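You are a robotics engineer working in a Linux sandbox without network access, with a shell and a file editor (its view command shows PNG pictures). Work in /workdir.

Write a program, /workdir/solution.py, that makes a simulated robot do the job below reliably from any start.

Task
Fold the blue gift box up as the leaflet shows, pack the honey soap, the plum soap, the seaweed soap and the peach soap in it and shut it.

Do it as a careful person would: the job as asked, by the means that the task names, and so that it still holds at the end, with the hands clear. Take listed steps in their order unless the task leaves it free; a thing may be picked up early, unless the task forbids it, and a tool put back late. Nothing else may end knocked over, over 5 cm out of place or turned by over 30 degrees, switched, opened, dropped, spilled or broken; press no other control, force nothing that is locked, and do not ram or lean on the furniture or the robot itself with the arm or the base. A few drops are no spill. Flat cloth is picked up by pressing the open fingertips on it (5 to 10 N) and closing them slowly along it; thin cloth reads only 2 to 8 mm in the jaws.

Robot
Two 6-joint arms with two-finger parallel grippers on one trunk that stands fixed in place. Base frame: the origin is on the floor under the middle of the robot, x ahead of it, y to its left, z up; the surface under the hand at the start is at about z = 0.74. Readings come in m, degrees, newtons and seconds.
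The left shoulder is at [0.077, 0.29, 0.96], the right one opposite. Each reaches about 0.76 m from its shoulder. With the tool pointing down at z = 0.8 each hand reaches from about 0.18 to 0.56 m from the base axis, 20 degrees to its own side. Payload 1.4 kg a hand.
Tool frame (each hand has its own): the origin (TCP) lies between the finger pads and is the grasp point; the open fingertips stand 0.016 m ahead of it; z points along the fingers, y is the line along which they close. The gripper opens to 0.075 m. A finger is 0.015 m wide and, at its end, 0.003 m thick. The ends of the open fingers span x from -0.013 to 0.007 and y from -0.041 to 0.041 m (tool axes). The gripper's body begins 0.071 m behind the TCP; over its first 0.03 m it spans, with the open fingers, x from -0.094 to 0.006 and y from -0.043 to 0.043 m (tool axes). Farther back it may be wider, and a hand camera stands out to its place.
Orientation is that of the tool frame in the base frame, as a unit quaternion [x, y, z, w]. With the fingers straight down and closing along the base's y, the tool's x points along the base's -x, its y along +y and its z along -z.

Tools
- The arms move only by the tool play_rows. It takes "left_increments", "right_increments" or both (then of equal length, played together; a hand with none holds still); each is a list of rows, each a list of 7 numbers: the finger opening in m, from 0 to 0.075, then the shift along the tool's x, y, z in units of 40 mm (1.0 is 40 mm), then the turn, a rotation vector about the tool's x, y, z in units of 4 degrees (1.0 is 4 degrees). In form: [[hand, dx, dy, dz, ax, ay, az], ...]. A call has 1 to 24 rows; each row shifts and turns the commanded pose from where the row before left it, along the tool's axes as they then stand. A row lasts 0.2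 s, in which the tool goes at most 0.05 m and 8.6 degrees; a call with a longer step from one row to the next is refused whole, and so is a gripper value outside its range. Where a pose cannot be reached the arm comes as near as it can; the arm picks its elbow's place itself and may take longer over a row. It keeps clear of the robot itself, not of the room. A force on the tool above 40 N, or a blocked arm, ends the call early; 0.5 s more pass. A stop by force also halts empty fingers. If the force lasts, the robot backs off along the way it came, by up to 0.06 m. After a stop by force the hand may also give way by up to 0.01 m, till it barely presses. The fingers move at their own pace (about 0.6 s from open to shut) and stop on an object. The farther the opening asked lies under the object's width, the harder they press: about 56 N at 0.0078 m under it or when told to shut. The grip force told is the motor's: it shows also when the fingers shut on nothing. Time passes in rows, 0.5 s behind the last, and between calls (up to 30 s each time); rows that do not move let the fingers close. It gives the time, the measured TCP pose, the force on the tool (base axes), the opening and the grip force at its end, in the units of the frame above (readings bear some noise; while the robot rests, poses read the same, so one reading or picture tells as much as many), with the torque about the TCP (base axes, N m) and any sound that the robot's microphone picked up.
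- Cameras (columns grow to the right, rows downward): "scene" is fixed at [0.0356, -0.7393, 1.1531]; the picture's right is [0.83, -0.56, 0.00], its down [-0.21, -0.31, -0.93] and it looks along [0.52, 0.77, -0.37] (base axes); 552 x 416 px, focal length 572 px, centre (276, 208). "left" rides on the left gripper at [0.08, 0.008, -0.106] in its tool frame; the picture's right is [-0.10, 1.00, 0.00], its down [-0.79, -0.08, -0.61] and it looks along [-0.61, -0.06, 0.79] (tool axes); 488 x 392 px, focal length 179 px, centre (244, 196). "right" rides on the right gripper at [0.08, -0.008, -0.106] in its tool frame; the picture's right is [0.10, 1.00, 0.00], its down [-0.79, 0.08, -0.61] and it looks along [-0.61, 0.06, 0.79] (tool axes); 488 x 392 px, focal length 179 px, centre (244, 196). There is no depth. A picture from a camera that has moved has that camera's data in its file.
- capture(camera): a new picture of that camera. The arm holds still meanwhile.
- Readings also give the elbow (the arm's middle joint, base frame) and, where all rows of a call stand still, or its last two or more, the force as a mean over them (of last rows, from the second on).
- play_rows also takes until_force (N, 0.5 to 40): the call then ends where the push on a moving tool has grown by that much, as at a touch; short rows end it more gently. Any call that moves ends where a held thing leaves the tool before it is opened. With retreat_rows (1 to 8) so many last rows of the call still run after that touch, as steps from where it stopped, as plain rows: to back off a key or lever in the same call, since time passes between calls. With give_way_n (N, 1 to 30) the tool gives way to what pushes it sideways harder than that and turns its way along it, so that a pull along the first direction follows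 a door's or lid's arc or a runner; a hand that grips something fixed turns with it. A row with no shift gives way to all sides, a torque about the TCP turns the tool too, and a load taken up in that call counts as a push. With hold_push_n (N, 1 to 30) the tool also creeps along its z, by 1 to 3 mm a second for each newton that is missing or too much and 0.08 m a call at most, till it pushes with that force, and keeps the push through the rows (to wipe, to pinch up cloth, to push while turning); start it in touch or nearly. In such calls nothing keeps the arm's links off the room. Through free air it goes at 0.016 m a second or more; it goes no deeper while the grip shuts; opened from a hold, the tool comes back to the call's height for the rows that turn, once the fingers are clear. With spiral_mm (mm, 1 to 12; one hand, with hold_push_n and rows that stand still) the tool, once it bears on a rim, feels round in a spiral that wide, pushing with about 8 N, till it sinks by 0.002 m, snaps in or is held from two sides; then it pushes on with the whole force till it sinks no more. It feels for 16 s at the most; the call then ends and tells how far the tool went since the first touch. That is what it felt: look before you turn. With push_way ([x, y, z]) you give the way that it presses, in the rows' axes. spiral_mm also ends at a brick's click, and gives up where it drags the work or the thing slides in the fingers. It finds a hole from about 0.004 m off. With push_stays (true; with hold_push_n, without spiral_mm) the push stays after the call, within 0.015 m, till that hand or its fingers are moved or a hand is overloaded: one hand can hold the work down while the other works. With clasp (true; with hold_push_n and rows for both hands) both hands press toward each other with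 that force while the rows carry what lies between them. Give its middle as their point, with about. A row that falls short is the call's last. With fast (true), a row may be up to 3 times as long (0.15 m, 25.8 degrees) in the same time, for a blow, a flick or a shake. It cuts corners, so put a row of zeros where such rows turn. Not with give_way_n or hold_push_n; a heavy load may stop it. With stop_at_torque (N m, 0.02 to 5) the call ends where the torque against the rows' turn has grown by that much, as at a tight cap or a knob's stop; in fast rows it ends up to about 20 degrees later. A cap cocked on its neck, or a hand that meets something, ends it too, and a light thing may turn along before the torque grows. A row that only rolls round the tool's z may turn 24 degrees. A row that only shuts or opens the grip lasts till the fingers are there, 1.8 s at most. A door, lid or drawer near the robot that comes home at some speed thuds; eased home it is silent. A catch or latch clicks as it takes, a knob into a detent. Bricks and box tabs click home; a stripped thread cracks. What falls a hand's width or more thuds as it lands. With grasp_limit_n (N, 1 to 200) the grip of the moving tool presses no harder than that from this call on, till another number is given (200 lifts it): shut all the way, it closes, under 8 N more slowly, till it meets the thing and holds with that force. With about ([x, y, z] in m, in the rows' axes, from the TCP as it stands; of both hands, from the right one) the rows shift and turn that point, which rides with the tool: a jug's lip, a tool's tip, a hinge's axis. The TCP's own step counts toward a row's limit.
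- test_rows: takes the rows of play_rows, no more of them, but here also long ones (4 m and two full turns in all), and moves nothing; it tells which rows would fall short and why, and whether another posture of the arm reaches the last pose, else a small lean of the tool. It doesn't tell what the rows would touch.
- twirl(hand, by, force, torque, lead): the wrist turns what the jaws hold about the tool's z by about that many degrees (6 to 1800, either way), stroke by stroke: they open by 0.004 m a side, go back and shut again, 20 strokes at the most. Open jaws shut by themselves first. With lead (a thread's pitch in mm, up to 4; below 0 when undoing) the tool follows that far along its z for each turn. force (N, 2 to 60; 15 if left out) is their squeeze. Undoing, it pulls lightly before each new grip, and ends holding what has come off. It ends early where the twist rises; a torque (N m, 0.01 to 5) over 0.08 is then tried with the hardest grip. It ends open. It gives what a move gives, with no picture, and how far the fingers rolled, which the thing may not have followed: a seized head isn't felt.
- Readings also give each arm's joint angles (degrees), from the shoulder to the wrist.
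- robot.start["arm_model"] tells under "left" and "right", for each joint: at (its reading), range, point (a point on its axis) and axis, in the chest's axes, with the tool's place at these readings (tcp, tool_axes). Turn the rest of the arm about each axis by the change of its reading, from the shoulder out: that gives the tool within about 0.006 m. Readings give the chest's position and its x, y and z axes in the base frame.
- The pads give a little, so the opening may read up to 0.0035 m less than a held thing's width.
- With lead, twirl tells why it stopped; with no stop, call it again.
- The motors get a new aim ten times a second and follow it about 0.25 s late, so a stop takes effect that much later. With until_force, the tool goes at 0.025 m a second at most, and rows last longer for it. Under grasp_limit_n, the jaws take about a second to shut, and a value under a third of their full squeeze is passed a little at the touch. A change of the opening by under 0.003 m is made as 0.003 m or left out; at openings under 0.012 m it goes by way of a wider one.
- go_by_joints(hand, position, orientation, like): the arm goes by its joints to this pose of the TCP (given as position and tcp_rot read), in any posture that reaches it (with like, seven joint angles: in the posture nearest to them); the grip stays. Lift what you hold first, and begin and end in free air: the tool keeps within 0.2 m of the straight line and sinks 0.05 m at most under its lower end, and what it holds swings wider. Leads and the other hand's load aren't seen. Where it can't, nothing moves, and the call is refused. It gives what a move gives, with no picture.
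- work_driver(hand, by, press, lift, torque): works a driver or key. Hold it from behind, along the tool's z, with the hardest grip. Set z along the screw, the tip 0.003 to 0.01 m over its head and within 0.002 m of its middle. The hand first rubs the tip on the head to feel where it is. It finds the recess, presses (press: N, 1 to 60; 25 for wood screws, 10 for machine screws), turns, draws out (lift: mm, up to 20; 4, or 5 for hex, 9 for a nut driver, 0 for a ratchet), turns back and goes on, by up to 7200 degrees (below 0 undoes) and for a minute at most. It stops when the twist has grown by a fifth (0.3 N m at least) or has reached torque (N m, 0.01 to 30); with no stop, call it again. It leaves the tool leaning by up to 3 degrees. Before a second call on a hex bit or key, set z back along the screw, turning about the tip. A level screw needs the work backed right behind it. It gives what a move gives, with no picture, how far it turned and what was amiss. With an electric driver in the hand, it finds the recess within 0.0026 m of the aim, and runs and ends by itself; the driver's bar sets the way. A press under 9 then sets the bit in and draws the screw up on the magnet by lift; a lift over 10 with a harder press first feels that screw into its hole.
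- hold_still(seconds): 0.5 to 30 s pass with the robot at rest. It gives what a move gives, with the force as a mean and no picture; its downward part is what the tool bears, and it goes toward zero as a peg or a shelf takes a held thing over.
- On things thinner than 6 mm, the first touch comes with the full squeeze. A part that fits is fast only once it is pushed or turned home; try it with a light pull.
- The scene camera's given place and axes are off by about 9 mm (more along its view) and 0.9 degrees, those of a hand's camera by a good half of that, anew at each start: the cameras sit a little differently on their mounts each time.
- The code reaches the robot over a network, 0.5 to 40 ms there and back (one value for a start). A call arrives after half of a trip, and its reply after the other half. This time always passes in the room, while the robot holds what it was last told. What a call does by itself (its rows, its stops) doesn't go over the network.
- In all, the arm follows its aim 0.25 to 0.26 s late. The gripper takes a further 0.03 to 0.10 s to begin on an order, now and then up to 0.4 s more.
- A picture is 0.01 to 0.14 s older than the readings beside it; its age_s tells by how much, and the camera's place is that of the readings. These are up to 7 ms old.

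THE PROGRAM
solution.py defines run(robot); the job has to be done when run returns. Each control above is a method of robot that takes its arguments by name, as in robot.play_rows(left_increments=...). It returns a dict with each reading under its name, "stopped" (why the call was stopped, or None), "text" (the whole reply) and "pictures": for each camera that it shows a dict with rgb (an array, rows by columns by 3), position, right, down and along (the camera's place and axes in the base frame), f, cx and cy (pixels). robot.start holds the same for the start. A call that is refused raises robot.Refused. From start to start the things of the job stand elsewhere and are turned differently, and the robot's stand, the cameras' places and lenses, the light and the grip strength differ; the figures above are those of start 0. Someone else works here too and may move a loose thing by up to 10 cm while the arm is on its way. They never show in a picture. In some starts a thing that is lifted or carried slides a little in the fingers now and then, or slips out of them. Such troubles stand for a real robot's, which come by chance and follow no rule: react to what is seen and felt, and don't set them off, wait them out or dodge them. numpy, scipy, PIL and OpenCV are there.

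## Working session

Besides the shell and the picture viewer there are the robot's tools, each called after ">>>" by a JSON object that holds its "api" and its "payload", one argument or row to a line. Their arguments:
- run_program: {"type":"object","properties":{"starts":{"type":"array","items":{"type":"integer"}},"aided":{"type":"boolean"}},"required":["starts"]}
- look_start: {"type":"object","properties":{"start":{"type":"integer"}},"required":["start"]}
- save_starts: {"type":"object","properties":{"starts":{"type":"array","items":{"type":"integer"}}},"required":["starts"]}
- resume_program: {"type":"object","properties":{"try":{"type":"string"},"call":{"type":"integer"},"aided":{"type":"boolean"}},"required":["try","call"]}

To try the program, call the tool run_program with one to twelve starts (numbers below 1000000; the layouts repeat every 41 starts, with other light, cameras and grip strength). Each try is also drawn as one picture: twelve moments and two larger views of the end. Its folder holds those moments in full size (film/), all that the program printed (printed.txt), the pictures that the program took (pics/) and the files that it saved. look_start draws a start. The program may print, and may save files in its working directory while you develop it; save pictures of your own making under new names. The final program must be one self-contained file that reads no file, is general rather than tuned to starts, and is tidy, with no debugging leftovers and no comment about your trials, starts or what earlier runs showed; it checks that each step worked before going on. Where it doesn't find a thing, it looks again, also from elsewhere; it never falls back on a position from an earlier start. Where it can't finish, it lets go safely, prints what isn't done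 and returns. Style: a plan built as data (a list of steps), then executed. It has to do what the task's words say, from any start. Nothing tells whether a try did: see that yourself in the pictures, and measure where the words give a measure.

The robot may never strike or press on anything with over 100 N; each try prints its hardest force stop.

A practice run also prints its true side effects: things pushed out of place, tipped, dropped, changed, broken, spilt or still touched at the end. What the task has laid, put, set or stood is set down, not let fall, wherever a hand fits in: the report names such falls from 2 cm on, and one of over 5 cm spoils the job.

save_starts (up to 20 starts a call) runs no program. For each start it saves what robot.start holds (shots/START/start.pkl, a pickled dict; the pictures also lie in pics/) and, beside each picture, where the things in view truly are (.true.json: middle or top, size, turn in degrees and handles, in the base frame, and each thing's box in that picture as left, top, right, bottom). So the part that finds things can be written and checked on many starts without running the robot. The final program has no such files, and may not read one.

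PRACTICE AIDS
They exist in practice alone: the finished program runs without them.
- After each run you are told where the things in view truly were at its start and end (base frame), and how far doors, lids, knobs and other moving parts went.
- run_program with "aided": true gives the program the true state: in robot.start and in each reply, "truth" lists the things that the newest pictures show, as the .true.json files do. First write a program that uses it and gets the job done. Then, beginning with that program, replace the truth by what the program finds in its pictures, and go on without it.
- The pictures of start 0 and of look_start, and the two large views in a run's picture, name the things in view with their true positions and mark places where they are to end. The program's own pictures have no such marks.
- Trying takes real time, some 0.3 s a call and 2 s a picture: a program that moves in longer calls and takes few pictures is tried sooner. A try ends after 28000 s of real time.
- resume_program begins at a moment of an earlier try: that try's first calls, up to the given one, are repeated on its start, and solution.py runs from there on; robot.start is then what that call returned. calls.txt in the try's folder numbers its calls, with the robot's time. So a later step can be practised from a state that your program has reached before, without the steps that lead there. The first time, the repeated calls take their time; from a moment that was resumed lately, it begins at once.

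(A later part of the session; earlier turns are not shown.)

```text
truly, at the start (base frame, m): blue gift box middle [0.516, -0.036, 0.75], turned 72.0 degrees; honey soap middle [0.354, 0.314, 0.758], turned 145.0 degrees; blue gift box inside top [0.512, -0.035, 0.751], turned 72.0 degrees; plum soap middle [0.567, -0.367, 0.758], turned 111.0 degrees; seaweed soap middle [0.447, 0.334, 0.758], turned 34.0 degrees; peach soap middle [0.388, -0.335, 0.758], turned 106.0 degrees; blue gift box tuck flap middle [0.276, 0.043, 0.75], turned to -0.0 degrees (shut 90.0, open 0.0); blue gift box right lid wing middle [0.387, 0.123, 0.75], turned to 0.0 degrees (shut 90.0, open 0.0); blue gift box lid middle [0.354, 0.018, 0.75], turned to 0.0 degrees (shut 90.0, open 0.0); blue gift box right back ear middle [0.473, 0.103, 0.75], turned to 0.0 degrees (shut 90.0, open 0.0); blue gift box left lid wing middle [0.318, -0.086, 0.75], turned to 0.0 degrees (shut 90.0, open 0.0); blue gift box back wall middle [0.434, -0.009, 0.75], turned to -0.0 degrees (shut 90.0, open 0.0); blue gift box left back ear middle [0.399, -0.122, 0.75], turned to 0.0 degrees (shut 90.0, open 0.0); blue gift box left wall top middle [0.466, -0.186, 0.75], turned to -0.0 degrees (shut 90.0, open 0.0); blue gift box left inner wall middle [0.456, -0.217, 0.75], turned to -0.0 degrees (shut 90.0, open 0.0); blue gift box left outer wall middle [0.476, -0.156, 0.75], turned to 0.0 degrees (shut 90.0, open 0.0)
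truly, at the end (base frame, m): blue gift box left wall top middle [0.377, 0.107, 0.81], turned to 95.6 degrees (shut 90.0, open 0.0); blue gift box right wall top middle [0.376, -0.081, 0.81], turned to 90.4 degrees (shut 90.0, open 0.0); blue gift box left outer wall middle [0.377, 0.109, 0.78], turned to 89.6 degrees (shut 90.0, open 0.0); blue gift box left lid wing middle [0.376, 0.101, 0.785], turned to 89.0 degrees (shut 90.0, open 0.0); blue gift box left inner wall middle [0.377, 0.104, 0.78], turned to 83.7 degrees (shut 90.0, open 0.0); blue gift box right outer wall middle [0.376, -0.083, 0.78], turned to 89.6 degrees (shut 90.0, open 0.0); blue gift box right lid wing middle [0.375, -0.075, 0.785], turned to 89.0 degrees (shut 90.0, open 0.0); blue gift box right inner wall middle [0.376, -0.078, 0.78], turned to 88.9 degrees (shut 90.0, open 0.0); gift box work board middle [0.478, -0.06, 0.744], turned -90.0 degrees; blue gift box lid middle [0.377, 0.013, 0.808], turned to 91.5 degrees (shut 90.0, open 0.0); blue gift box back wall middle [0.432, 0.013, 0.78], turned to 90.7 degrees (shut 90.0, open 0.0); blue gift box front wall middle [0.32, 0.013, 0.78], turned to 89.3 degrees (shut 90.0, open 0.0); gift box leaflet middle [0.839, -0.134, 0.873], turned -96.0 degrees
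truly, parts that move: blue gift box tuck flap turns from 90 (shut) to 0 (open) degrees: -0 at the start, -1.3 to 124.6 on the way, 88 at the end; blue gift box right lid wing turns from 90 (shut) to 0 (open) degrees: 0 at the start, -72.4 to 172 on the way, 89 at the end; blue gift box lid turns from 90 (shut) to 0 (open) degrees: 0 at the start, -14.5 to 91.5 on the way, 91.5 at the end; blue gift box right back ear turns from 90 (shut) to 0 (open) degrees: 0 at the start, -3 to 172 on the way, 89.5 at the end; blue gift box left lid wing turns from 90 (shut) to 0 (open) degrees: 0 at the start, 0 to 172 on the way, 89 at the end; blue gift box back wall turns from 90 (shut) to 0 (open) degrees: -0 at the start, -0.1 to 115.3 on the way, 90.7 at the end; blue gift box left back ear turns from 90 (shut) to 0 (open) degrees: 0 at the start, -3.1 to 172 on the way, 89.5 at the end; blue gift box left wall top turns from 90 (shut) to 0 (open) degrees: -0 at the start, -0.2 to 96.9 on the way, 95.6 at the end
Trying to slide the blank into place, a move fell short.
The box is folded, packed and shut.

start 39: the program ran to its end; ended at 789 s after 508 calls; force stops 0; side effects: none; picture: runs/113_start39/film.png
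truly, at the start (base frame, m): blue gift box middle [0.393, -0.099, 0.75], turned -73.0 degrees; honey soap middle [0.389, 0.169, 0.758], turned -100.0 degrees; blue gift box inside top [0.397, -0.098, 0.751], turned -73.0 degrees; plum soap middle [0.297, -0.34, 0.758], turned -124.0 degrees; seaweed soap middle [0.566, 0.139, 0.758], turned -2.0 degrees; peach soap middle [0.519, -0.42, 0.758], turned 66.0 degrees; blue gift box left front ear middle [0.278, -0.011, 0.75], turned to -0.0 degrees (shut 90.0, open 0.0); blue gift box left wall top middle [0.347, 0.052, 0.75], turned to -0.0 degrees (shut 90.0, open 0.0); blue gift box left inner wall middle [0.337, 0.083, 0.75], turned to -0.0 degrees (shut 90.0, open 0.0); blue gift box left outer wall middle [0.356, 0.021, 0.75], turned to 0.0 degrees (shut 90.0, open 0.0); blue gift box right front ear middle [0.347, -0.237, 0.75], turned to -0.0 degrees (shut 90.0, open 0.0); blue gift box front wall middle [0.311, -0.124, 0.75], turned to 0.0 degrees (shut 90.0, open 0.0); blue gift box left back ear middle [0.439, 0.039, 0.75], turned to 0.0 degrees (shut 90.0, open 0.0); blue gift box right outer wall middle [0.43, -0.219, 0.75], turned to 0.0 degrees (shut 90.0, open 0.0); blue gift box right wall top middle [0.439, -0.25, 0.75], turned to -0.0 degrees (shut 90.0, open 0.0); blue gift box right inner wall middle [0.449, -0.281, 0.75], turned to -0.0 degrees (shut 90.0, open 0.0)
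truly, at the end (base frame, m): blue gift box right wall top middle [0.383, -0.089, 0.81], turned to 86.2 degrees (shut 90.0, open 0.0); blue gift box left wall top middle [0.385, 0.099, 0.81], turned to 94.8 degrees (shut 90.0, open 0.0); blue gift box right outer wall middle [0.383, -0.091, 0.78], turned to 89.6 degrees (shut 90.0, open 0.0); blue gift box left outer wall middle [0.385, 0.101, 0.78], turned to 89.6 degrees (shut 90.0, open 0.0); blue gift box right lid wing middle [0.383, -0.083, 0.785], turned to 89.2 degrees (shut 90.0, open 0.0); blue gift box left lid wing middle [0.385, 0.093, 0.785], turned to 89.0 degrees (shut 90.0, open 0.0); blue gift box right inner wall middle [0.383, -0.086, 0.781], turned to 93.1 degrees (shut 90.0, open 0.0); blue gift box left inner wall middle [0.385, 0.096, 0.78], turned to 84.5 degrees (shut 90.0, open 0.0); gift box work board middle [0.478, -0.06, 0.744], turned -90.0 degrees; blue gift box lid middle [0.384, 0.005, 0.808], turned to 91.5 degrees (shut 90.0, open 0.0); blue gift box back wall middle [0.44, 0.005, 0.78], turned to 90.7 degrees (shut 90.0, open 0.0); blue gift box tuck flap middle [0.33, 0.006, 0.779], turned to 88.0 degrees (shut 90.0, open 0.0); blue gift box front wall middle [0.328, 0.006, 0.78], turned to 89.3 degrees (shut 90.0, open 0.0); gift box leaflet middle [0.827, -0.124, 0.873], turned -88.0 degrees
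truly, parts that move: blue gift box left front ear turns from 90 (shut) to 0 (open) degrees: -0 at the start, -77.7 to 172 on the way, 89.5 at the end; blue gift box left wall top turns from 90 (shut) to 0 (open) degrees: -0 at the start, -0.3 to 96.1 on the way, 94.8 at the end; blue gift box left inner wall turns from 90 (shut) to 0 (open) degrees: -0 at the start, -0 to 133.4 on the way, 84.5 at the end; blue gift box left outer wall turns from 90 (shut) to 0 (open) degrees: 0 at the start, 0 to 90.5 on the way, 89.6 at the end; blue gift box right front ear turns from 90 (shut) to 0 (open) degrees: -0 at the start, -77.7 to 172 on the way, 89.5 at the end; blue gift box front wall turns from 90 (shut) to 0 (open) degrees: 0 at the start, 0 to 165.2 on the way, 89.3 at the end; blue gift box left back ear turns from 90 (shut) to 0 (open) degrees: 0 at the start, -1.4 to 172 on the way, 89.5 at the end; blue gift box right outer wall turns from 90 (shut) to 0 (open) degrees: 0 at the start, 0 to 90.5 on the way, 89.6 at the end
The box is folded, packed and shut.

start 40: the program ran to its end; ended at 790 s after 522 calls; force stops 1, the hardest at 40 N; side effects: none; picture: runs/113_start40/film.png
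truly, at the start (base frame, m): blue gift box middle [0.344, 0.04, 0.75], turned -90.0 degrees; honey soap middle [0.501, 0.302, 0.758], turned 4.0 degrees; blue gift box inside top [0.348, 0.04, 0.751], turned -90.0 degrees; plum soap middle [0.45, -0.193, 0.758], turned -75.0 degrees; seaweed soap middle [0.433, 0.264, 0.758], turned -86.0 degrees; peach soap middle [0.504, -0.317, 0.758], turned -93.0 degrees; blue gift box right outer wall middle [0.344, -0.086, 0.75], turned to 0.0 degrees (shut 90.0, open 0.0); blue gift box right wall top middle [0.344, -0.118, 0.75], turned to -0.0 degrees (shut 90.0, open 0.0); blue gift box left outer wall middle [0.344, 0.166, 0.75], turned to 0.0 degrees (shut 90.0, open 0.0); blue gift box right front ear middle [0.26, -0.078, 0.75], turned to -0.0 degrees (shut 90.0, open 0.0); blue gift box left front ear middle [0.26, 0.158, 0.75], turned to -0.0 degrees (shut 90.0, open 0.0); blue gift box right inner wall middle [0.344, -0.15, 0.75], turned to -0.0 degrees (shut 90.0, open 0.0); blue gift box left wall top middle [0.344, 0.198, 0.75], turned to -0.0 degrees (shut 90.0, open 0.0); blue gift box front wall middle [0.258, 0.04, 0.75], turned to 0.0 degrees (shut 90.0, open 0.0); blue gift box right back ear middle [0.428, -0.078, 0.75], turned to 0.0 degrees (shut 90.0, open 0.0); blue gift box left inner wall middle [0.344, 0.23, 0.75], turned to -0.0 degrees (shut 90.0, open 0.0)
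truly, at the end (base frame, m): blue gift box left wall top middle [0.391, 0.098, 0.81], turned to 87.1 degrees (shut 90.0, open 0.0); blue gift box right wall top middle [0.386, -0.089, 0.81], turned to 94.3 degrees (shut 90.0, open 0.0); blue gift box left outer wall middle [0.391, 0.1, 0.78], turned to 89.6 degrees (shut 90.0, open 0.0); blue gift box left lid wing middle [0.391, 0.092, 0.785], turned to 89.0 degrees (shut 90.0, open 0.0); blue gift box left inner wall middle [0.391, 0.095, 0.781], turned to 92.2 degrees (shut 90.0, open 0.0); blue gift box right outer wall middle [0.386, -0.092, 0.78], turned to 89.6 degrees (shut 90.0, open 0.0); blue gift box right lid wing middle [0.386, -0.083, 0.785], turned to 89.0 degrees (shut 90.0, open 0.0); blue gift box right inner wall middle [0.386, -0.086, 0.78], turned to 85.0 degrees (shut 90.0, open 0.0); blue gift box lid middle [0.389, 0.004, 0.808], turned to 91.5 degrees (shut 90.0, open 0.0); gift box work board middle [0.428, 0.04, 0.744], turned -90.0 degrees; blue gift box tuck flap middle [0.335, 0.006, 0.779], turned to 88.0 degrees (shut 90.0, open 0.0); blue gift box front wall middle [0.332, 0.006, 0.78], turned to 89.3 degrees (shut 90.0, open 0.0); gift box leaflet middle [0.788, 0.096, 0.873], turned -93.0 degrees
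truly, parts that move: blue gift box right outer wall turns from 90 (shut) to 0 (open) degrees: 0 at the start, 0 to 90.4 on the way, 89.6 at the end; blue gift box right wall top turns from 90 (shut) to 0 (open) degrees: -0 at the start, -0.2 to 95.9 on the way, 94.3 at the end; blue gift box left outer wall turns from 90 (shut) to 0 (open) degrees: 0 at the start, 0 to 90.5 on the way, 89.6 at the end; blue gift box right front ear turns from 90 (shut) to 0 (open) degrees: -0 at the start, -77.9 to 172 on the way, 89.5 at the end; blue gift box left front ear turns from 90 (shut) to 0 (open) degrees: -0 at the start, -77.9 to 172 on the way, 89.5 at the end; blue gift box right inner wall turns from 90 (shut) to 0 (open) degrees: -0 at the start, -0 to 129.3 on the way, 85 at the end; blue gift box left wall top turns from 90 (shut) to 0 (open) degrees: -0 at the start, -0.4 to 88.4 on the way, 87.1 at the end; blue gift box front wall turns from 90 (shut) to 0 (open) degrees: 0 at the start, 0 to 165.4 on the way, 89.3 at the end
The box is folded, packed and shut.
```

```bash
cd /workdir; cp solution.py dev/final_113.py; sed -n 122,256p dev/steps.py; sed -n 372,432p dev/steps.py
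```

```text
PIVOT, NEAREST = vec(0.046, 0, 0), 0.185
SPOTS = [vec(x, y, CARD) for x, y in both_sides([(-0.086, 0), (-0.08, 0.114), (0, 0.126), (0.08, 0.114), (0.175, 0.112), (0.175, 0)])]


def course(job, flat=True):
    """The places (origin, yaw) that take the box to the workplace, clear of the robot and of what stands behind the board."""
    origin, axes = job.sight.pose()
    start, first, places = origin + axes @ PIVOT, wrap(job.sight.box[2]), []
    for part in np.linspace(0, 1, 3 + int(abs(first) / 9)):
        yaw = first * (1 - part)
        origin = start + part * (WORKPLACE + PIVOT - start) - rz(yaw) @ PIVOT
        if part and flat:
            reach = OUTLINE @ rz(yaw)[0]
            origin[0] = min(max(origin[0], NEAREST - reach.min()), job.far - reach.max())
        places.append((origin, yaw))
    return places


def slide(job, flat=True):
    """Slides and turns the box to the workplace under two fingertips."""
    for attempt in range(9):
        places = course(job, flat)
        (origin, yaw), goal = places[0], places[-1][0]
        if max(abs(yaw) / 2, np.linalg.norm(goal - origin) / 0.006) < 1 + 0.12 * attempt:
            return
        places = [place for place in places if abs(place[1] - yaw) < 50]
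        half = rz(-(yaw + places[-1][1]) / 2)
        drag(job, places, {h: min(SPOTS, key=lambda spot: np.linalg.norm(spot - PIVOT - half @ (-0.035, 0.125 * SIDE[h], 0)))
                           for h in HANDS})
        job.rig.move({h: way.but((0, 0.01 * SIDE[h], 0.04) - 0.035 * way.R[:, 2]) for h, way in job.rig.way.items()})
        job.look()
    raise Trouble('the box would not slide into place')


def drag(job, places, spots):
    """Takes the box through these places by two spots of it, and draws on till it is seen at the last."""
    def tip(hand, p):
        out = np.interp(p[1] * SIDE[hand], (0, 0.12), (25, 15))
        return at_workplace(hand, vec(0, 0, 0), lean(out, np.interp(p[0], (0.3, 0.6), (6, 26)), 45)).but(p=p)

    def drawing(way, shift):
        return way.but(push=down + 4.2 * shift / max(np.linalg.norm(shift), 0.004))

    rig, down = job.rig, -6 * UP
    paths = {h: [tip(h, o + rz(a) @ spots[h]) for o, a in places] for h in HANDS}
    rig.move({h: [p[0].but(0.08 * UP - 0.02 * p[0].R[:, 2]), p[0].but(0.015 * UP)] for h, p in paths.items()})
    rig.move({h: [p[0], p[0].but(push=down)] for h, p in paths.items()}, step=0.005)
    rig.move({h: [drawing(p[0], p[1].p - p[0].p)] + [drawing(b, b.p - a.p) for a, b in zip(p, p[1:])] for h, p in paths.items()}, step=0.012)
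    job.sight.box[:3] = *places[-1][0][:2], places[-1][1]
    for attempt in range(3):
        job.look(moved=0.02)
        origin, axes = job.sight.pose()
        short = {h: p[-1].p - origin - axes @ spots[h] for h, p in paths.items()}
        rests = {h: p[-1].but((rig.point(h) - p[-1].p) * (1, 1, 0)) for h, p in paths.items()}
        if attempt == 2 or not 0.005 < max(map(np.linalg.norm, short.values())) < 0.04:
            break
        rig.move({h: drawing(rests[h].but((1 + 0.7 * attempt) * short[h]), short[h]) for h in HANDS}, step=0.006)
    rig.move({h: [w.but(push=down), w, w.but(0.03 * UP)] for h, w in rests.items()})


BESIDE = [((0.08, 0.31, 0.17), (0, 30, 0)), ((0.02, 0.31, 0.17), (0, 17, 0)), ((-0.06, 0.29, 0.15), (0, -4, 0))]
ELSEWHERE = [((0.08, 0.43, 0.17), (0, 30, 0)), ((-0.03, 0.43, 0.17), (0, 5, 0)), ((0.0, 0.24, 0.19), (12, 30, 30)), ((-0.04, 0.06, 0.13), (10, 0, 75))]


def look_for_soaps(job, hand, places=BESIDE):
    """Looks about with this hand. Returns where the soaps lie that show, and the views."""
    views = []
    for p, turn in places:
        job.move(hand, at_workplace(hand, p, lean(*turn), OPEN), step=0.04)
        views.append(job.view(hand))
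    if places is ELSEWHERE:
        job.move(hand, at_workplace(hand, (-0.04, 0.27, 0.15), lean(0, 0, 50), OPEN))
    return soaps_in(views), views


def soaps_in(views):
    soaps = {name: SoapFinder(views, name).lying(BOARD) for name in SOAPS}
    return {name: x for name, x in soaps.items() if x is not None}


def needed_ground(job, flat):
    """The cells where no soap's middle may lie: where the blank will pass, and where the hands come low."""
    taken = np.zeros(GROUND.shape[:2], np.uint8)
    places = course(job) if flat else [(job.sight.pose()[0], 0)]
    for origin, yaw in places:
        draw_blank(taken, GROUND[0, 0], origin, yaw)
    x, y = np.moveaxis(GROUND - places[-1][0], 2, 0)[:2]
    hands = (abs(x) < 0.07) & (abs(y) < 0.335) | (flat | (x < 0)) & (abs(y) < 0.275)
    return hands | (cv2.distanceTransform(1 - taken, cv2.DIST_L2, 5) * CELL < 0.045)


def cell_of(p):
    return tuple(((p[:2] - GROUND[0, 0, :2]) / CELL).round().astype(int))


def make_room(job, hand):
    """Sets the soaps aside that lie in the way on this hand's side."""
    needed = needed_ground(job, True)
    for _ in range(6):
        soaps, views = look_for_soaps(job, hand)
        name = next((name for name, x in soaps.items() if x[1] * SIDE[hand] > 0 and needed[cell_of(x)]), None)
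        if name is None:
            return park(job, hand)
        set_aside(job, hand, name, soaps, views, needed)
    raise Trouble('the soaps could not be set aside')


def set_aside(job, hand, name, soaps, views, needed):
    """Takes a soap to an even, free spot within easy reach."""
    def unevenness(view):
        (_, light, free), patch = view.ground(), np.ones((19, 19))
        return 0.2 * np.clip(cv2.dilate(light, patch) - cv2.erode(light, patch) - 0.15, 0, 0.5) + 0.3 * (free < 0.99)

    cost = np.linalg.norm(GROUND[..., :2] - (0.42, 0.3 * SIDE[hand]), axis=2) + np.min([unevenness(view) for view in views], 0)
    cost += cv2.dilate(needed.astype(np.float32), np.ones((7, 7)))
    for other in soaps.keys() - {name}:
        cost += np.linalg.norm(GROUND[..., :2] - soaps[other][:2], axis=2) < 0.095
    spot = GROUND[np.unravel_index(cost.argmin(), cost.shape)]
    puts = [Way(spot + 0.004 * UP, rz(-yaw * SIDE[hand]) @ lean(0, tilt), at=PAD) for yaw in (0, 70) for tilt in (0, 15, 30, -15)]
    if best_grip(job, hand, name, soaps, puts, ANY_SPIN)[0] < 0:
        draw_toward(job, hand, soaps[name], spot)
    elif put := pick(job, hand, name, soaps, views, puts, ANY_SPIN):
        job.move(hand, put.but(0.06 * UP))
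        if holds_soap(job, hand):
            set_down(job, hand, put.but((TABLE - BOARD) * UP), job.taken[hand].grip)


def draw_toward(job, hand, soap, spot):
    """Slides a soap that no grip reaches part of the way to that spot, under the fingertips."""
    (x, y), shift = soap[:2] - job.rig.arm[hand].point[1, :2], vec(*spot[:2] - soap[:2], 0)
    shift *= min(1, 0.08 / np.linalg.norm(shift))
    top = sided(hand, vec(*soap[:2], BOARD + 0.018) - 0.1 * shift, rz(math.degrees(math.atan2(y, x))), vec(0, 0, 0),
                lean(0, np.interp(math.hypot(x, y), (0.25, 0.65), (5, 45)), 80))
    job.move(hand, [top.but(0.1 * UP + shift), top.but(0.04 * UP), top, top.but(push=-4 * UP)])
    job.move(hand, [top.but(shift, push=-4 * UP), top.but(0.9 * shift), top.but(shift + 0.08 * UP)], step=0.012)
def stroke_edge(job, hand, crease, inward, radius, back, stages):
    """Presses the fingertips on a flap's edge and draws it up. Tells how many stages the edge stayed with them."""
    rig, R = job.rig, lean(back, 20)
    at = min((vec(x, y, 0.016) for x in (-0.003, 0.007) for y in (-0.003, 0.003)), key=lambda c: R @ c @ (UP - 0.5 * inward))

    def flat(gap, z, forward=0, down=0):
        return job.way(hand, crease - (radius + gap) * inward + z * UP, R, 0, at, forward * inward - down * UP)

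    def overshoot():
        way = rig.way[hand]
        return (rig.point(hand) - way.p) @ (job.way(hand, crease, R).p - way.p) / radius

    job.move(hand, [flat(0.025, 0.035), flat(0.015, 0.012)])
    job.move(hand, [flat(0.015, 0, 0, 5), flat(-0.01, -0.003, 1, 5), flat(0, 0, stages[0][0][1], 5)], step=0.006, newton=2)
    most, angle, held = overshoot() + 0.009, 0, 0
    for stage in stages:
        job.move(hand, [swing(job, hand, crease, inward, a, radius, R, force, min(3.2, 0.6 + a / 4), at=at) for a, force in stage], newton=2)
        angle = stage[-1][0]
        if overshoot() > most:
            break
        held += 1
    job.move(hand, [swing(job, hand, crease, inward, a, radius + d, R, at=at) for a, d in ((angle, 0.008), (max(angle - 15, 15), 0.03))], newton=4)
    return held


def pry(job, hand, flap, crease, radius):
    """Lifts a flat flap by friction on its edge, far enough to stay ajar."""
    lift = [[(a, 8) for a in range(2, 21, 2)], [(a, 8) for a in range(23, 45, 3)]]
    widen = [[(a, min(6, 8 - a / 10)) for a in range(3, 70, 4)]]
    for back in (-5, -1, 3, -8, 8, -3, 12, 1) * 2:
        lifted = stroke_edge(job, hand, crease, INWARD, radius, back, lift)
        if lifted:
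            stroke_edge(job, hand, crease, INWARD, radius, 18, widen)
        job.move(hand, job.way(hand, crease - (radius + 0.025) * INWARD + 0.06 * UP, lean(15, 20)))
        job.look({flap: (25 if lifted else 0, 0, 70)}, moved=0.004)
        if job.sight[flap] > AJAR:
            return
    raise Trouble('the %s would not lift' % flap)


def pry_side(job, hand):
    if job.sight[hand + ' inner'] > AJAR:
        return
    park(job, hand)
    press(job, OTHER[hand], (0.0, 0.0), lean(38, 0, 30), 20, side=(0, -4))
    pry(job, hand, hand + ' inner', vec(0, 0.1606, 0), 0.06)
    back_off(job, OTHER[hand])
    park(job, OTHER[hand])


def pry_wing(job):
    if job.sight['right wing'] > AJAR or job.sight['back'] > 14:
        return
    job.move('right', job.way('right', (0.12, 0.2, 0.1), lean(0, 20)))
    press(job, 'left', (0.18, 0.03), lean(38, 20, 20), 20, side=(0, -4))
    pry(job, 'right', 'right wing', vec(0.188, 0.0878, 0), 0.048)
    back_off(job, 'left')


def raise_back(job):
    """Takes the lifted wing between the fingers and swings lid and back wall up by it, so that they stay ajar."""
```

View /workdir/runs/113_start37/film.png

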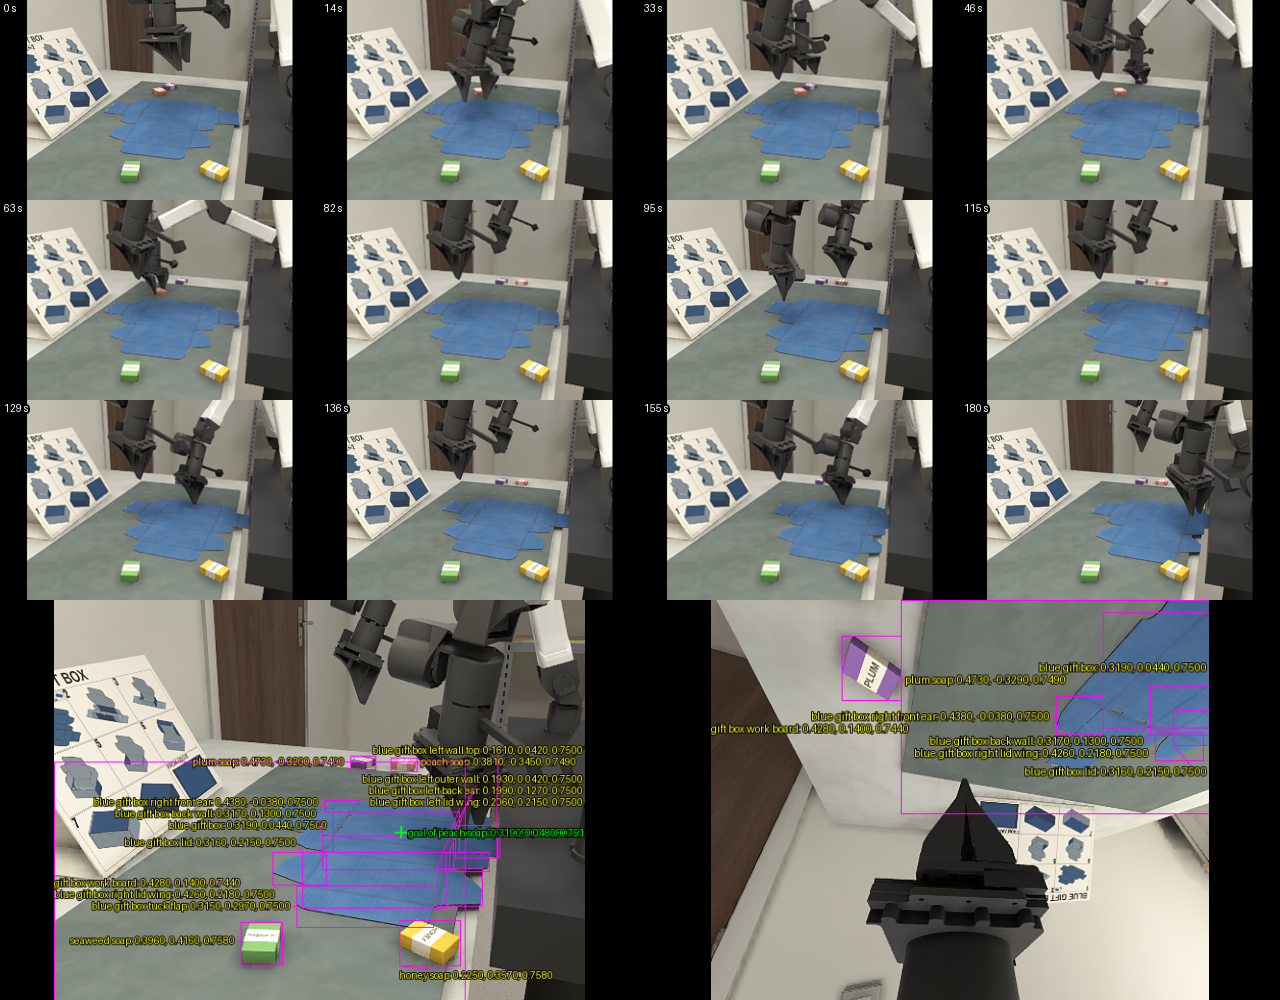

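View /workdir/runs/113_start35/film.png

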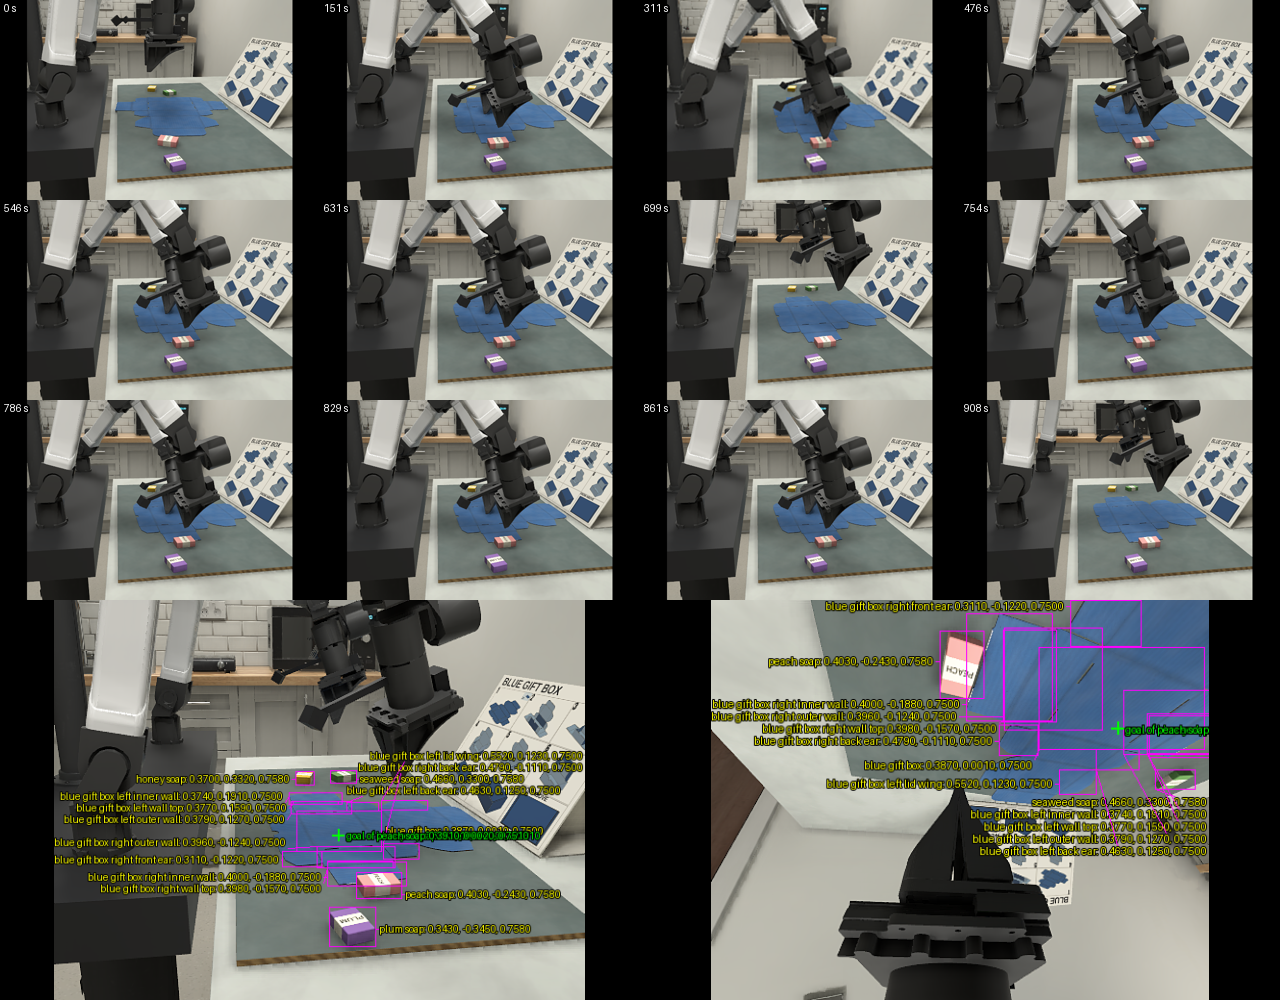

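```bash
cd /workdir; python dev/mk.py stop=4; sed -n '/^def find_blank/,$p' dev/vision.py; ls runs/113_start32 runs/113_start32/pics | tail -32 | tr '\n' ' '
```

```text
def find_blank(views):
    """Where the flat blank lies, roughly, by the blue on the board's level: x, y, yaw."""
    blue, seen = 0, 0.5
    for view in views:
        blueness, _, free = view.ground()
        blue, seen = blue + np.where(blueness > BLUE, 1, -1) * free, seen + free
    evidence = np.pad(blue / seen, 75).astype(np.float32)

    def best_place(yaw):
        shape = draw_blank(np.zeros((151, 151), np.float32), vec(0, 0), vec(75, 75) * CELL, yaw)
        score = cv2.matchTemplate(evidence, 2 * shape - cv2.dilate(shape, np.ones((11, 11))), cv2.TM_CCORR)
        return score.max(), *GROUND[np.unravel_index(score.argmax(), score.shape)][:2], yaw

    return max(map(best_place, range(-180, 180, 3)))[1:]


def board_end(view, middle):
    """How far ahead the dark board reaches, behind that point on it; 0 if the picture does not tell."""
    blueness, light, free = view.ground()
    ahead, aside = np.moveaxis(GROUND - middle, 2, 0)[:2]
    bare = (free > 0.99) & (blueness < BLUE) & (abs(aside) < 0.3)
    if not (bare & (abs(ahead) < 0.15)).any():
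        return 0
    bright = bare & (ahead > 0) & (light > np.median(light[bare & (abs(ahead) < 0.15)]) + 0.3)
    rows = np.flatnonzero(bright.sum(1) > 0.3 * bare.sum(1) + 8)
    return GROUND[rows[0], 0, 0] if len(rows) else 0


# The soaps: hue, its spread and the least saturation of the wrapping at either side of the white band.
SOAPS = {'honey': (48, 14, 0.36), 'plum': (272, 22, 0.2), 'seaweed': (106, 24, 0.22), 'peach': (0, 18, 0.15)}
SOAP_SIZE = vec(0.054, 0.036)
SOAP_PARTS = [block((a, -0.018, -0.009), (b, 0.018, 0.009)) for a, b in ((-0.027, -0.01), (-0.01, 0.01), (0.01, 0.027))]


class SoapFinder:
    """Lays a soap's shape over the pixels of its colour."""

    def __init__(self, views, name):
        hue, spread, least = SOAPS[name]
        self.views, self.evidence = views, []
        for view in views:
            h, s, v = np.moveaxis(cv2.cvtColor(view.rgb, cv2.COLOR_RGB2HSV), 2, 0)
            self.evidence.append(np.where((abs(wrap(h - hue)) < spread) & (s > least) & (v > 25), 1, -1) * view.layers[..., 2])

    def match(self, centre, axes):
        """The pixels that agree with a soap there less those that do not, and the count of both."""
        total = np.zeros(2)
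        for view, evidence in zip(self.views, self.evidence):
            if (centre - view.p) @ view.R[:, 2] < 0.05:
                continue
            shape, eye = np.zeros(evidence.shape, np.uint8), (view.p - centre) @ axes[:, 0]
            for k in np.argsort([-abs(eye - x) for x in (-0.02, 0, 0.02)]):
                corners = (view.project(centre + SOAP_PARTS[k] @ axes.T) * 8).round().astype(np.int32)
                cv2.fillConvexPoly(shape, cv2.convexHull(corners), int(k != 1), shift=3)
            covered = evidence[shape.view(bool)]
            total += covered.sum(), abs(covered).sum()
        return total

    def refine(self, pose, x, steps):
        """Climbs from x to where pose(x) matches best. Tells the match, its quality and that x."""
        best = self.match(*pose(x))
        for scale in (1, 0.5, 0.25, 0.12):
            for _ in range(8):
                trials = [x + scale * step for step in np.r_[np.diag(steps), -np.diag(steps)] if step.any()]
                matches = np.array([self.match(*pose(trial)) for trial in trials])
                if matches[:, 0].max() <= best[0]:
                    break
                x, best = trials[matches[:, 0].argmax()], matches[matches[:, 0].argmax()]
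        return best[0], best[0] / (best[1] + 20), x

    @staticmethod
    def flat(x):
        return vec(*x[:2], x[3] + 0.009), rz(x[2])

    def settle(self, x):
        return self.refine(self.flat, x, (0.004, 0.004, 10, 0))

    def stands_out(self, x):
        """Whether the colour ends near that place, as a soap's does."""
        around = [self.flat(x)[0] + CUBE * (0.055, 0.055, 0.015)]
        votes = np.concatenate([evidence[view.cover(around)] for view, evidence in zip(self.views, self.evidence)])
        return votes.sum() < -0.5 * abs(votes).sum()

    def lying(self, floor):
        """Where the soap lies on that level (x, y, yaw, level), or None."""
        guesses = [vec(x + 0.018 * cos(a), y + 0.018 * sin(a), a, floor)
                   for x, y in self.patches(floor + 0.012) for a in range(0, 360, 30)]
        guesses = sorted(filter(self.stands_out, guesses), key=lambda x: -self.match(*self.flat(x))[0])
        _, quality, x = max(map(self.settle, guesses[:3]), key=lambda fit: fit[0], default=(0, 0, None))
        return x if quality > 0.2 else None

    def patches(self, z):
        """Where the largest patches of the soap's colour would be at that height."""
        for view, evidence in zip(self.views, self.evidence):
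            _, _, sizes, middles = cv2.connectedComponentsWithStats((evidence > 0).astype(np.uint8))
            for k in np.argsort(-sizes[1:, cv2.CC_STAT_AREA])[:6] + 1:
                ray = view.rays(middles[k])
                x, y, _ = view.p + ray * (z - view.p[2]) / min(ray[2], -1e-3)
                if sizes[k, cv2.CC_STAT_AREA] > 15 and 0.15 < x < 0.78 and abs(y) < 0.65:
                    yield x, y
553_scene.json 553_scene.png 555_left.json 555_left.png 556_right.json 556_right.png 557_scene.json 557_scene.png 568_left.json 568_left.png 569_right.json 569_right.png 570_scene.json 570_scene.png 572_left.json 572_left.png 573_right.json 573_right.png 574_scene.json 574_scene.png 585_left.json 585_left.png 586_right.json 586_right.png 587_scene.json 587_scene.png 589_left.json 589_left.png 590_right.json 590_right.png 591_scene.json 591_scene.png 
```

>>> {"api": "run_program", "payload": {
  "starts": [35,37,38],
  "aided": true
}}

```text
start 35: the program ran to its end; ended at 97 s after 99 calls; force stops 0; side effects: none; picture: runs/114_start35/film.png
truly, at the start (base frame, m): blue gift box middle [0.418, 0.096, 0.75], turned 175.0 degrees; honey soap middle [0.37, 0.335, 0.758], turned 73.0 degrees; blue gift box inside top [0.418, 0.092, 0.751], turned 175.0 degrees; plum soap middle [0.341, -0.342, 0.758], turned 104.0 degrees; seaweed soap middle [0.442, 0.257, 0.758], turned -164.0 degrees; peach soap middle [0.346, -0.228, 0.758], turned 157.0 degrees; blue gift box right front ear middle [0.308, 0.191, 0.75], turned to -0.0 degrees (shut 90.0, open 0.0); blue gift box right lid wing middle [0.293, -0.066, 0.75], turned to 0.0 degrees (shut 90.0, open 0.0); blue gift box front wall middle [0.426, 0.181, 0.75], turned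 to 0.0 degrees (shut 90.0, open 0.0); blue gift box right outer wall middle [0.293, 0.107, 0.75], turned to 0.0 degrees (shut 90.0, open 0.0); blue gift box tuck flap middle [0.395, -0.156, 0.75], turned to 0.0 degrees (shut 90.0, open 0.0); blue gift box lid middle [0.403, -0.074, 0.75], turned to 0.0 degrees (shut 90.0, open 0.0); blue gift box right wall top middle [0.26, 0.11, 0.75], turned to -0.0 degrees (shut 90.0, open 0.0); blue gift box right inner wall middle [0.229, 0.113, 0.75], turned to -0.0 degrees (shut 90.0, open 0.0); blue gift box right back ear middle [0.293, 0.023, 0.75], turned to 0.0 degrees (shut 90.0, open 0.0); blue gift box back wall middle [0.41, 0.01, 0.75], turned to -0.0 degrees (shut 90.0, open 0.0)
truly, at the end (base frame, m): blue gift box middle [0.381, -0.003, 0.75], turned -90.0 degrees; honey soap middle [0.37, 0.335, 0.758], turned 73.0 degrees; blue gift box inside top [0.385, -0.003, 0.751], turned -90.0 degrees; plum soap middle [0.341, -0.342, 0.758], turned 104.0 degrees; seaweed soap middle [0.466, 0.331, 0.758], turned -160.0 degrees; peach soap middle [0.358, -0.249, 0.758], turned 160.0 degrees; blue gift box left wall top middle [0.381, 0.155, 0.75], turned to 0.1 degrees (shut 90.0, open 0.0); blue gift box left outer wall middle [0.381, 0.123, 0.75], turned to -0.0 degrees (shut 90.0, open 0.0); blue gift box right wall top middle [0.381, -0.162, 0.75], turned to 0.1 degrees (shut 90.0, open 0.0); blue gift box right outer wall middle [0.381, -0.129, 0.75], turned to -0.0 degrees (shut 90.0, open 0.0); blue gift box right inner wall middle [0.381, -0.193, 0.75], turned to 0.0 degrees (shut 90.0, open 0.0); blue gift box left inner wall middle [0.381, 0.187, 0.75], turned to 0.0 degrees (shut 90.0, open 0.0); blue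 gift box left front ear middle [0.297, 0.115, 0.75], turned to 0.0 degrees (shut 90.0, open 0.0); blue gift box right back ear middle [0.466, -0.121, 0.75], turned to 0.0 degrees (shut 90.0, open 0.0); blue gift box right front ear middle [0.297, -0.122, 0.75], turned to 0.0 degrees (shut 90.0, open 0.0); blue gift box left back ear middle [0.466, 0.115, 0.75], turned to 0.0 degrees (shut 90.0, open 0.0)
truly, parts that move: blue gift box right front ear turns from 90 (shut) to 0 (open) degrees: -0 at the start, -0 to -0 on the way, 0 at the end; blue gift box right lid wing turns from 90 (shut) to 0 (open) degrees: 0 at the start, 0 to 0.2 on the way, 0.2 at the end; blue gift box front wall turns from 90 (shut) to 0 (open) degrees: 0 at the start, 0 to 0 on the way, 0 at the end; blue gift box right outer wall turns from 90 (shut) to 0 (open) degrees: 0 at the start, 0 to 0 on the way, -0 at the end; blue gift box tuck flap turns from 90 (shut) to 0 (open) degrees: 0 at the start, 0 to 0 on the way, 0 at the end; blue gift box lid turns from 90 (shut) to 0 (open) degrees: 0 at the start, 0 to 0 on the way, 0 at the end; blue gift box right wall top turns from 90 (shut) to 0 (open) degrees: -0 at the start, -0 to 0.1 on the way, 0.1 at the end; blue gift box right inner wall turns from 90 (shut) to 0 (open) degrees: -0 at the start, -0 to -0 on the way, 0 at the end

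start 37: the program ran to its end; ended at 142 s after 130 calls; force stops 0; side effects: none; picture: runs/114_start37/film.png
truly, at the start (base frame, m): blue gift box middle [0.411, 0.054, 0.75], turned 6.0 degrees; honey soap middle [0.225, 0.357, 0.758], turned -22.0 degrees; blue gift box inside top [0.411, 0.058, 0.751], turned 6.0 degrees; plum soap middle [0.493, -0.205, 0.758], turned 55.0 degrees; seaweed soap middle [0.396, 0.416, 0.758], turned -74.0 degrees; peach soap middle [0.513, -0.126, 0.758], turned 140.0 degrees; blue gift box left lid wing middle [0.285, 0.215, 0.75], turned to 0.0 degrees (shut 90.0, open 0.0); blue gift box lid middle [0.395, 0.224, 0.75], turned to 0.0 degrees (shut 90.0, open 0.0); blue gift box back wall middle [0.403, 0.14, 0.75], turned to -0.0 degrees (shut 90.0, open 0.0); blue gift box left back ear middle [0.285, 0.127, 0.75], turned to 0.0 degrees (shut 90.0, open 0.0); blue gift box tuck flap middle [0.387, 0.306, 0.75], turned to 0.0 degrees (shut 90.0, open 0.0); gift box work board middle [0.428, 0.14, 0.744], turned -90.0 degrees; blue gift box left outer wall middle [0.286, 0.042, 0.75], turned to -0.0 degrees (shut 90.0, open 0.0); blue gift box right lid wing middle [0.504, 0.236, 0.75], turned to 0.0 degrees (shut 90.0, open 0.0); blue gift box left wall top middle [0.253, 0.039, 0.75], turned to -0.0 degrees (shut 90.0, open 0.0); blue gift box right back ear middle [0.52, 0.15, 0.75], turned to 0.0 degrees (shut 90.0, open 0.0)
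truly, at the end (base frame, m): blue gift box middle [0.393, 0.002, 0.75], turned -90.0 degrees; honey soap middle [0.225, 0.357, 0.758], turned -22.0 degrees; blue gift box inside top [0.397, 0.002, 0.751], turned -90.0 degrees; plum soap middle [0.438, -0.349, 0.749], turned 70.0 degrees; seaweed soap middle [0.396, 0.416, 0.758], turned -74.0 degrees; peach soap middle [0.527, -0.322, 0.749], turned -180.0 degrees; blue gift box right outer wall middle [0.394, -0.124, 0.75], turned to -0.0 degrees (shut 90.0, open 0.0); blue gift box right wall top middle [0.394, -0.157, 0.75], turned to 0.1 degrees (shut 90.0, open 0.0); gift box work board middle [0.428, 0.14, 0.744], turned -90.0 degrees; blue gift box left wall top middle [0.392, 0.16, 0.75], turned to 0.1 degrees (shut 90.0, open 0.0); blue gift box left outer wall middle [0.393, 0.128, 0.75], turned to -0.0 degrees (shut 90.0, open 0.0); blue gift box right inner wall middle [0.394, -0.188, 0.75], turned to 0.0 degrees (shut 90.0, open 0.0); blue gift box left back ear middle [0.477, 0.12, 0.75], turned to 0.0 degrees (shut 90.0, open 0.0); blue gift box left inner wall middle [0.392, 0.192, 0.75], turned to 0.0 degrees (shut 90.0, open 0.0); blue gift box right front ear middle [0.309, -0.117, 0.75], turned to 0.0 degrees (shut 90.0, open 0.0); blue gift box right back ear middle [0.478, -0.116, 0.75], turned to 0.0 degrees (shut 90.0, open 0.0)
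truly, parts that move: blue gift box left lid wing turns from 90 (shut) to 0 (open) degrees: 0 at the start, 0 to 0 on the way, 0 at the end; blue gift box lid turns from 90 (shut) to 0 (open) degrees: 0 at the start, 0 to 0 on the way, 0 at the end; blue gift box back wall turns from 90 (shut) to 0 (open) degrees: -0 at the start, -0.1 to -0 on the way, -0 at the end; blue gift box left back ear turns from 90 (shut) to 0 (open) degrees: 0 at the start, 0 to 0 on the way, 0 at the end; blue gift box tuck flap turns from 90 (shut) to 0 (open) degrees: 0 at the start, 0 to 0 on the way, 0 at the end; blue gift box left outer wall turns from 90 (shut) to 0 (open) degrees: -0 at the start, -0 to -0 on the way, -0 at the end; blue gift box right lid wing turns from 90 (shut) to 0 (open) degrees: 0 at the start, 0 to 0 on the way, 0 at the end; blue gift box left wall top turns from 90 (shut) to 0 (open) degrees: -0 at the start, -0 to 0.1 on the way, 0.1 at the end

start 38: the program ran to its end; ended at 167 s after 158 calls; force stops 0; side effects: none; picture: runs/114_start38/film.png
truly, at the start (base frame, m): blue gift box middle [0.516, -0.036, 0.75], turned 72.0 degrees; honey soap middle [0.354, 0.314, 0.758], turned 145.0 degrees; blue gift box inside top [0.512, -0.035, 0.751], turned 72.0 degrees; plum soap middle [0.567, -0.367, 0.758], turned 111.0 degrees; seaweed soap middle [0.447, 0.334, 0.758], turned 34.0 degrees; peach soap middle [0.388, -0.335, 0.758], turned 106.0 degrees; blue gift box tuck flap middle [0.276, 0.043, 0.75], turned to -0.0 degrees (shut 90.0, open 0.0); blue gift box right lid wing middle [0.387, 0.123, 0.75], turned to 0.0 degrees (shut 90.0, open 0.0); blue gift box lid middle [0.354, 0.018, 0.75], turned to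 0.0 degrees (shut 90.0, open 0.0); blue gift box right back ear middle [0.473, 0.103, 0.75], turned to 0.0 degrees (shut 90.0, open 0.0); blue gift box left lid wing middle [0.318, -0.086, 0.75], turned to 0.0 degrees (shut 90.0, open 0.0); blue gift box back wall middle [0.434, -0.009, 0.75], turned to -0.0 degrees (shut 90.0, open 0.0); blue gift box left back ear middle [0.399, -0.122, 0.75], turned to 0.0 degrees (shut 90.0, open 0.0); blue gift box left wall top middle [0.466, -0.186, 0.75], turned to -0.0 degrees (shut 90.0, open 0.0); blue gift box left inner wall middle [0.456, -0.217, 0.75], turned to -0.0 degrees (shut 90.0, open 0.0); blue gift box left outer wall middle [0.476, -0.156, 0.75], turned to 0.0 degrees (shut 90.0, open 0.0)
truly, at the end (base frame, m): blue gift box middle [0.39, 0.004, 0.75], turned -90.0 degrees; honey soap middle [0.384, 0.404, 0.749], turned 180.0 degrees; blue gift box inside top [0.394, 0.004, 0.751], turned -90.0 degrees; plum soap middle [0.567, -0.367, 0.758], turned 111.0 degrees; seaweed soap middle [0.518, 0.291, 0.758], turned 20.0 degrees; peach soap middle [0.388, -0.335, 0.758], turned 106.0 degrees; blue gift box left wall top middle [0.389, 0.162, 0.75], turned to 0.1 degrees (shut 90.0, open 0.0); blue gift box left outer wall middle [0.389, 0.13, 0.75], turned to -0.0 degrees (shut 90.0, open 0.0); blue gift box right outer wall middle [0.391, -0.122, 0.75], turned to -0.0 degrees (shut 90.0, open 0.0); blue gift box left inner wall middle [0.389, 0.194, 0.75], turned to 0.1 degrees (shut 90.0, open 0.0); blue gift box right wall top middle [0.392, -0.154, 0.75], turned to 0.1 degrees (shut 90.0, open 0.0); blue gift box right front ear middle [0.307, -0.115, 0.75], turned to 0.0 degrees (shut 90.0, open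 0.0); blue gift box right inner wall middle [0.392, -0.186, 0.75], turned to 0.0 degrees (shut 90.0, open 0.0); blue gift box left back ear middle [0.474, 0.123, 0.75], turned to 0.0 degrees (shut 90.0, open 0.0); blue gift box left front ear middle [0.305, 0.121, 0.75], turned to 0.0 degrees (shut 90.0, open 0.0); blue gift box right back ear middle [0.476, -0.113, 0.75], turned to 0.1 degrees (shut 90.0, open 0.0)
truly, parts that move: blue gift box tuck flap turns from 90 (shut) to 0 (open) degrees: -0 at the start, -0 to -0 on the way, 0 at the end; blue gift box right lid wing turns from 90 (shut) to 0 (open) degrees: 0 at the start, 0 to 0.1 on the way, 0.1 at the end; blue gift box lid turns from 90 (shut) to 0 (open) degrees: 0 at the start, 0 to 0.1 on the way, 0 at the end; blue gift box right back ear turns from 90 (shut) to 0 (open) degrees: 0 at the start, 0 to 0.1 on the way, 0.1 at the end; blue gift box left lid wing turns from 90 (shut) to 0 (open) degrees: 0 at the start, 0 to 0.2 on the way, 0.2 at the end; blue gift box back wall turns from 90 (shut) to 0 (open) degrees: -0 at the start, -0.1 to -0 on the way, -0 at the end; blue gift box left back ear turns from 90 (shut) to 0 (open) degrees: 0 at the start, 0 to 0.1 on the way, 0 at the end; blue gift box left wall top turns from 90 (shut) to 0 (open) degrees: -0 at the start, -0.1 to 0.1 on the way, 0.1 at the end
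```

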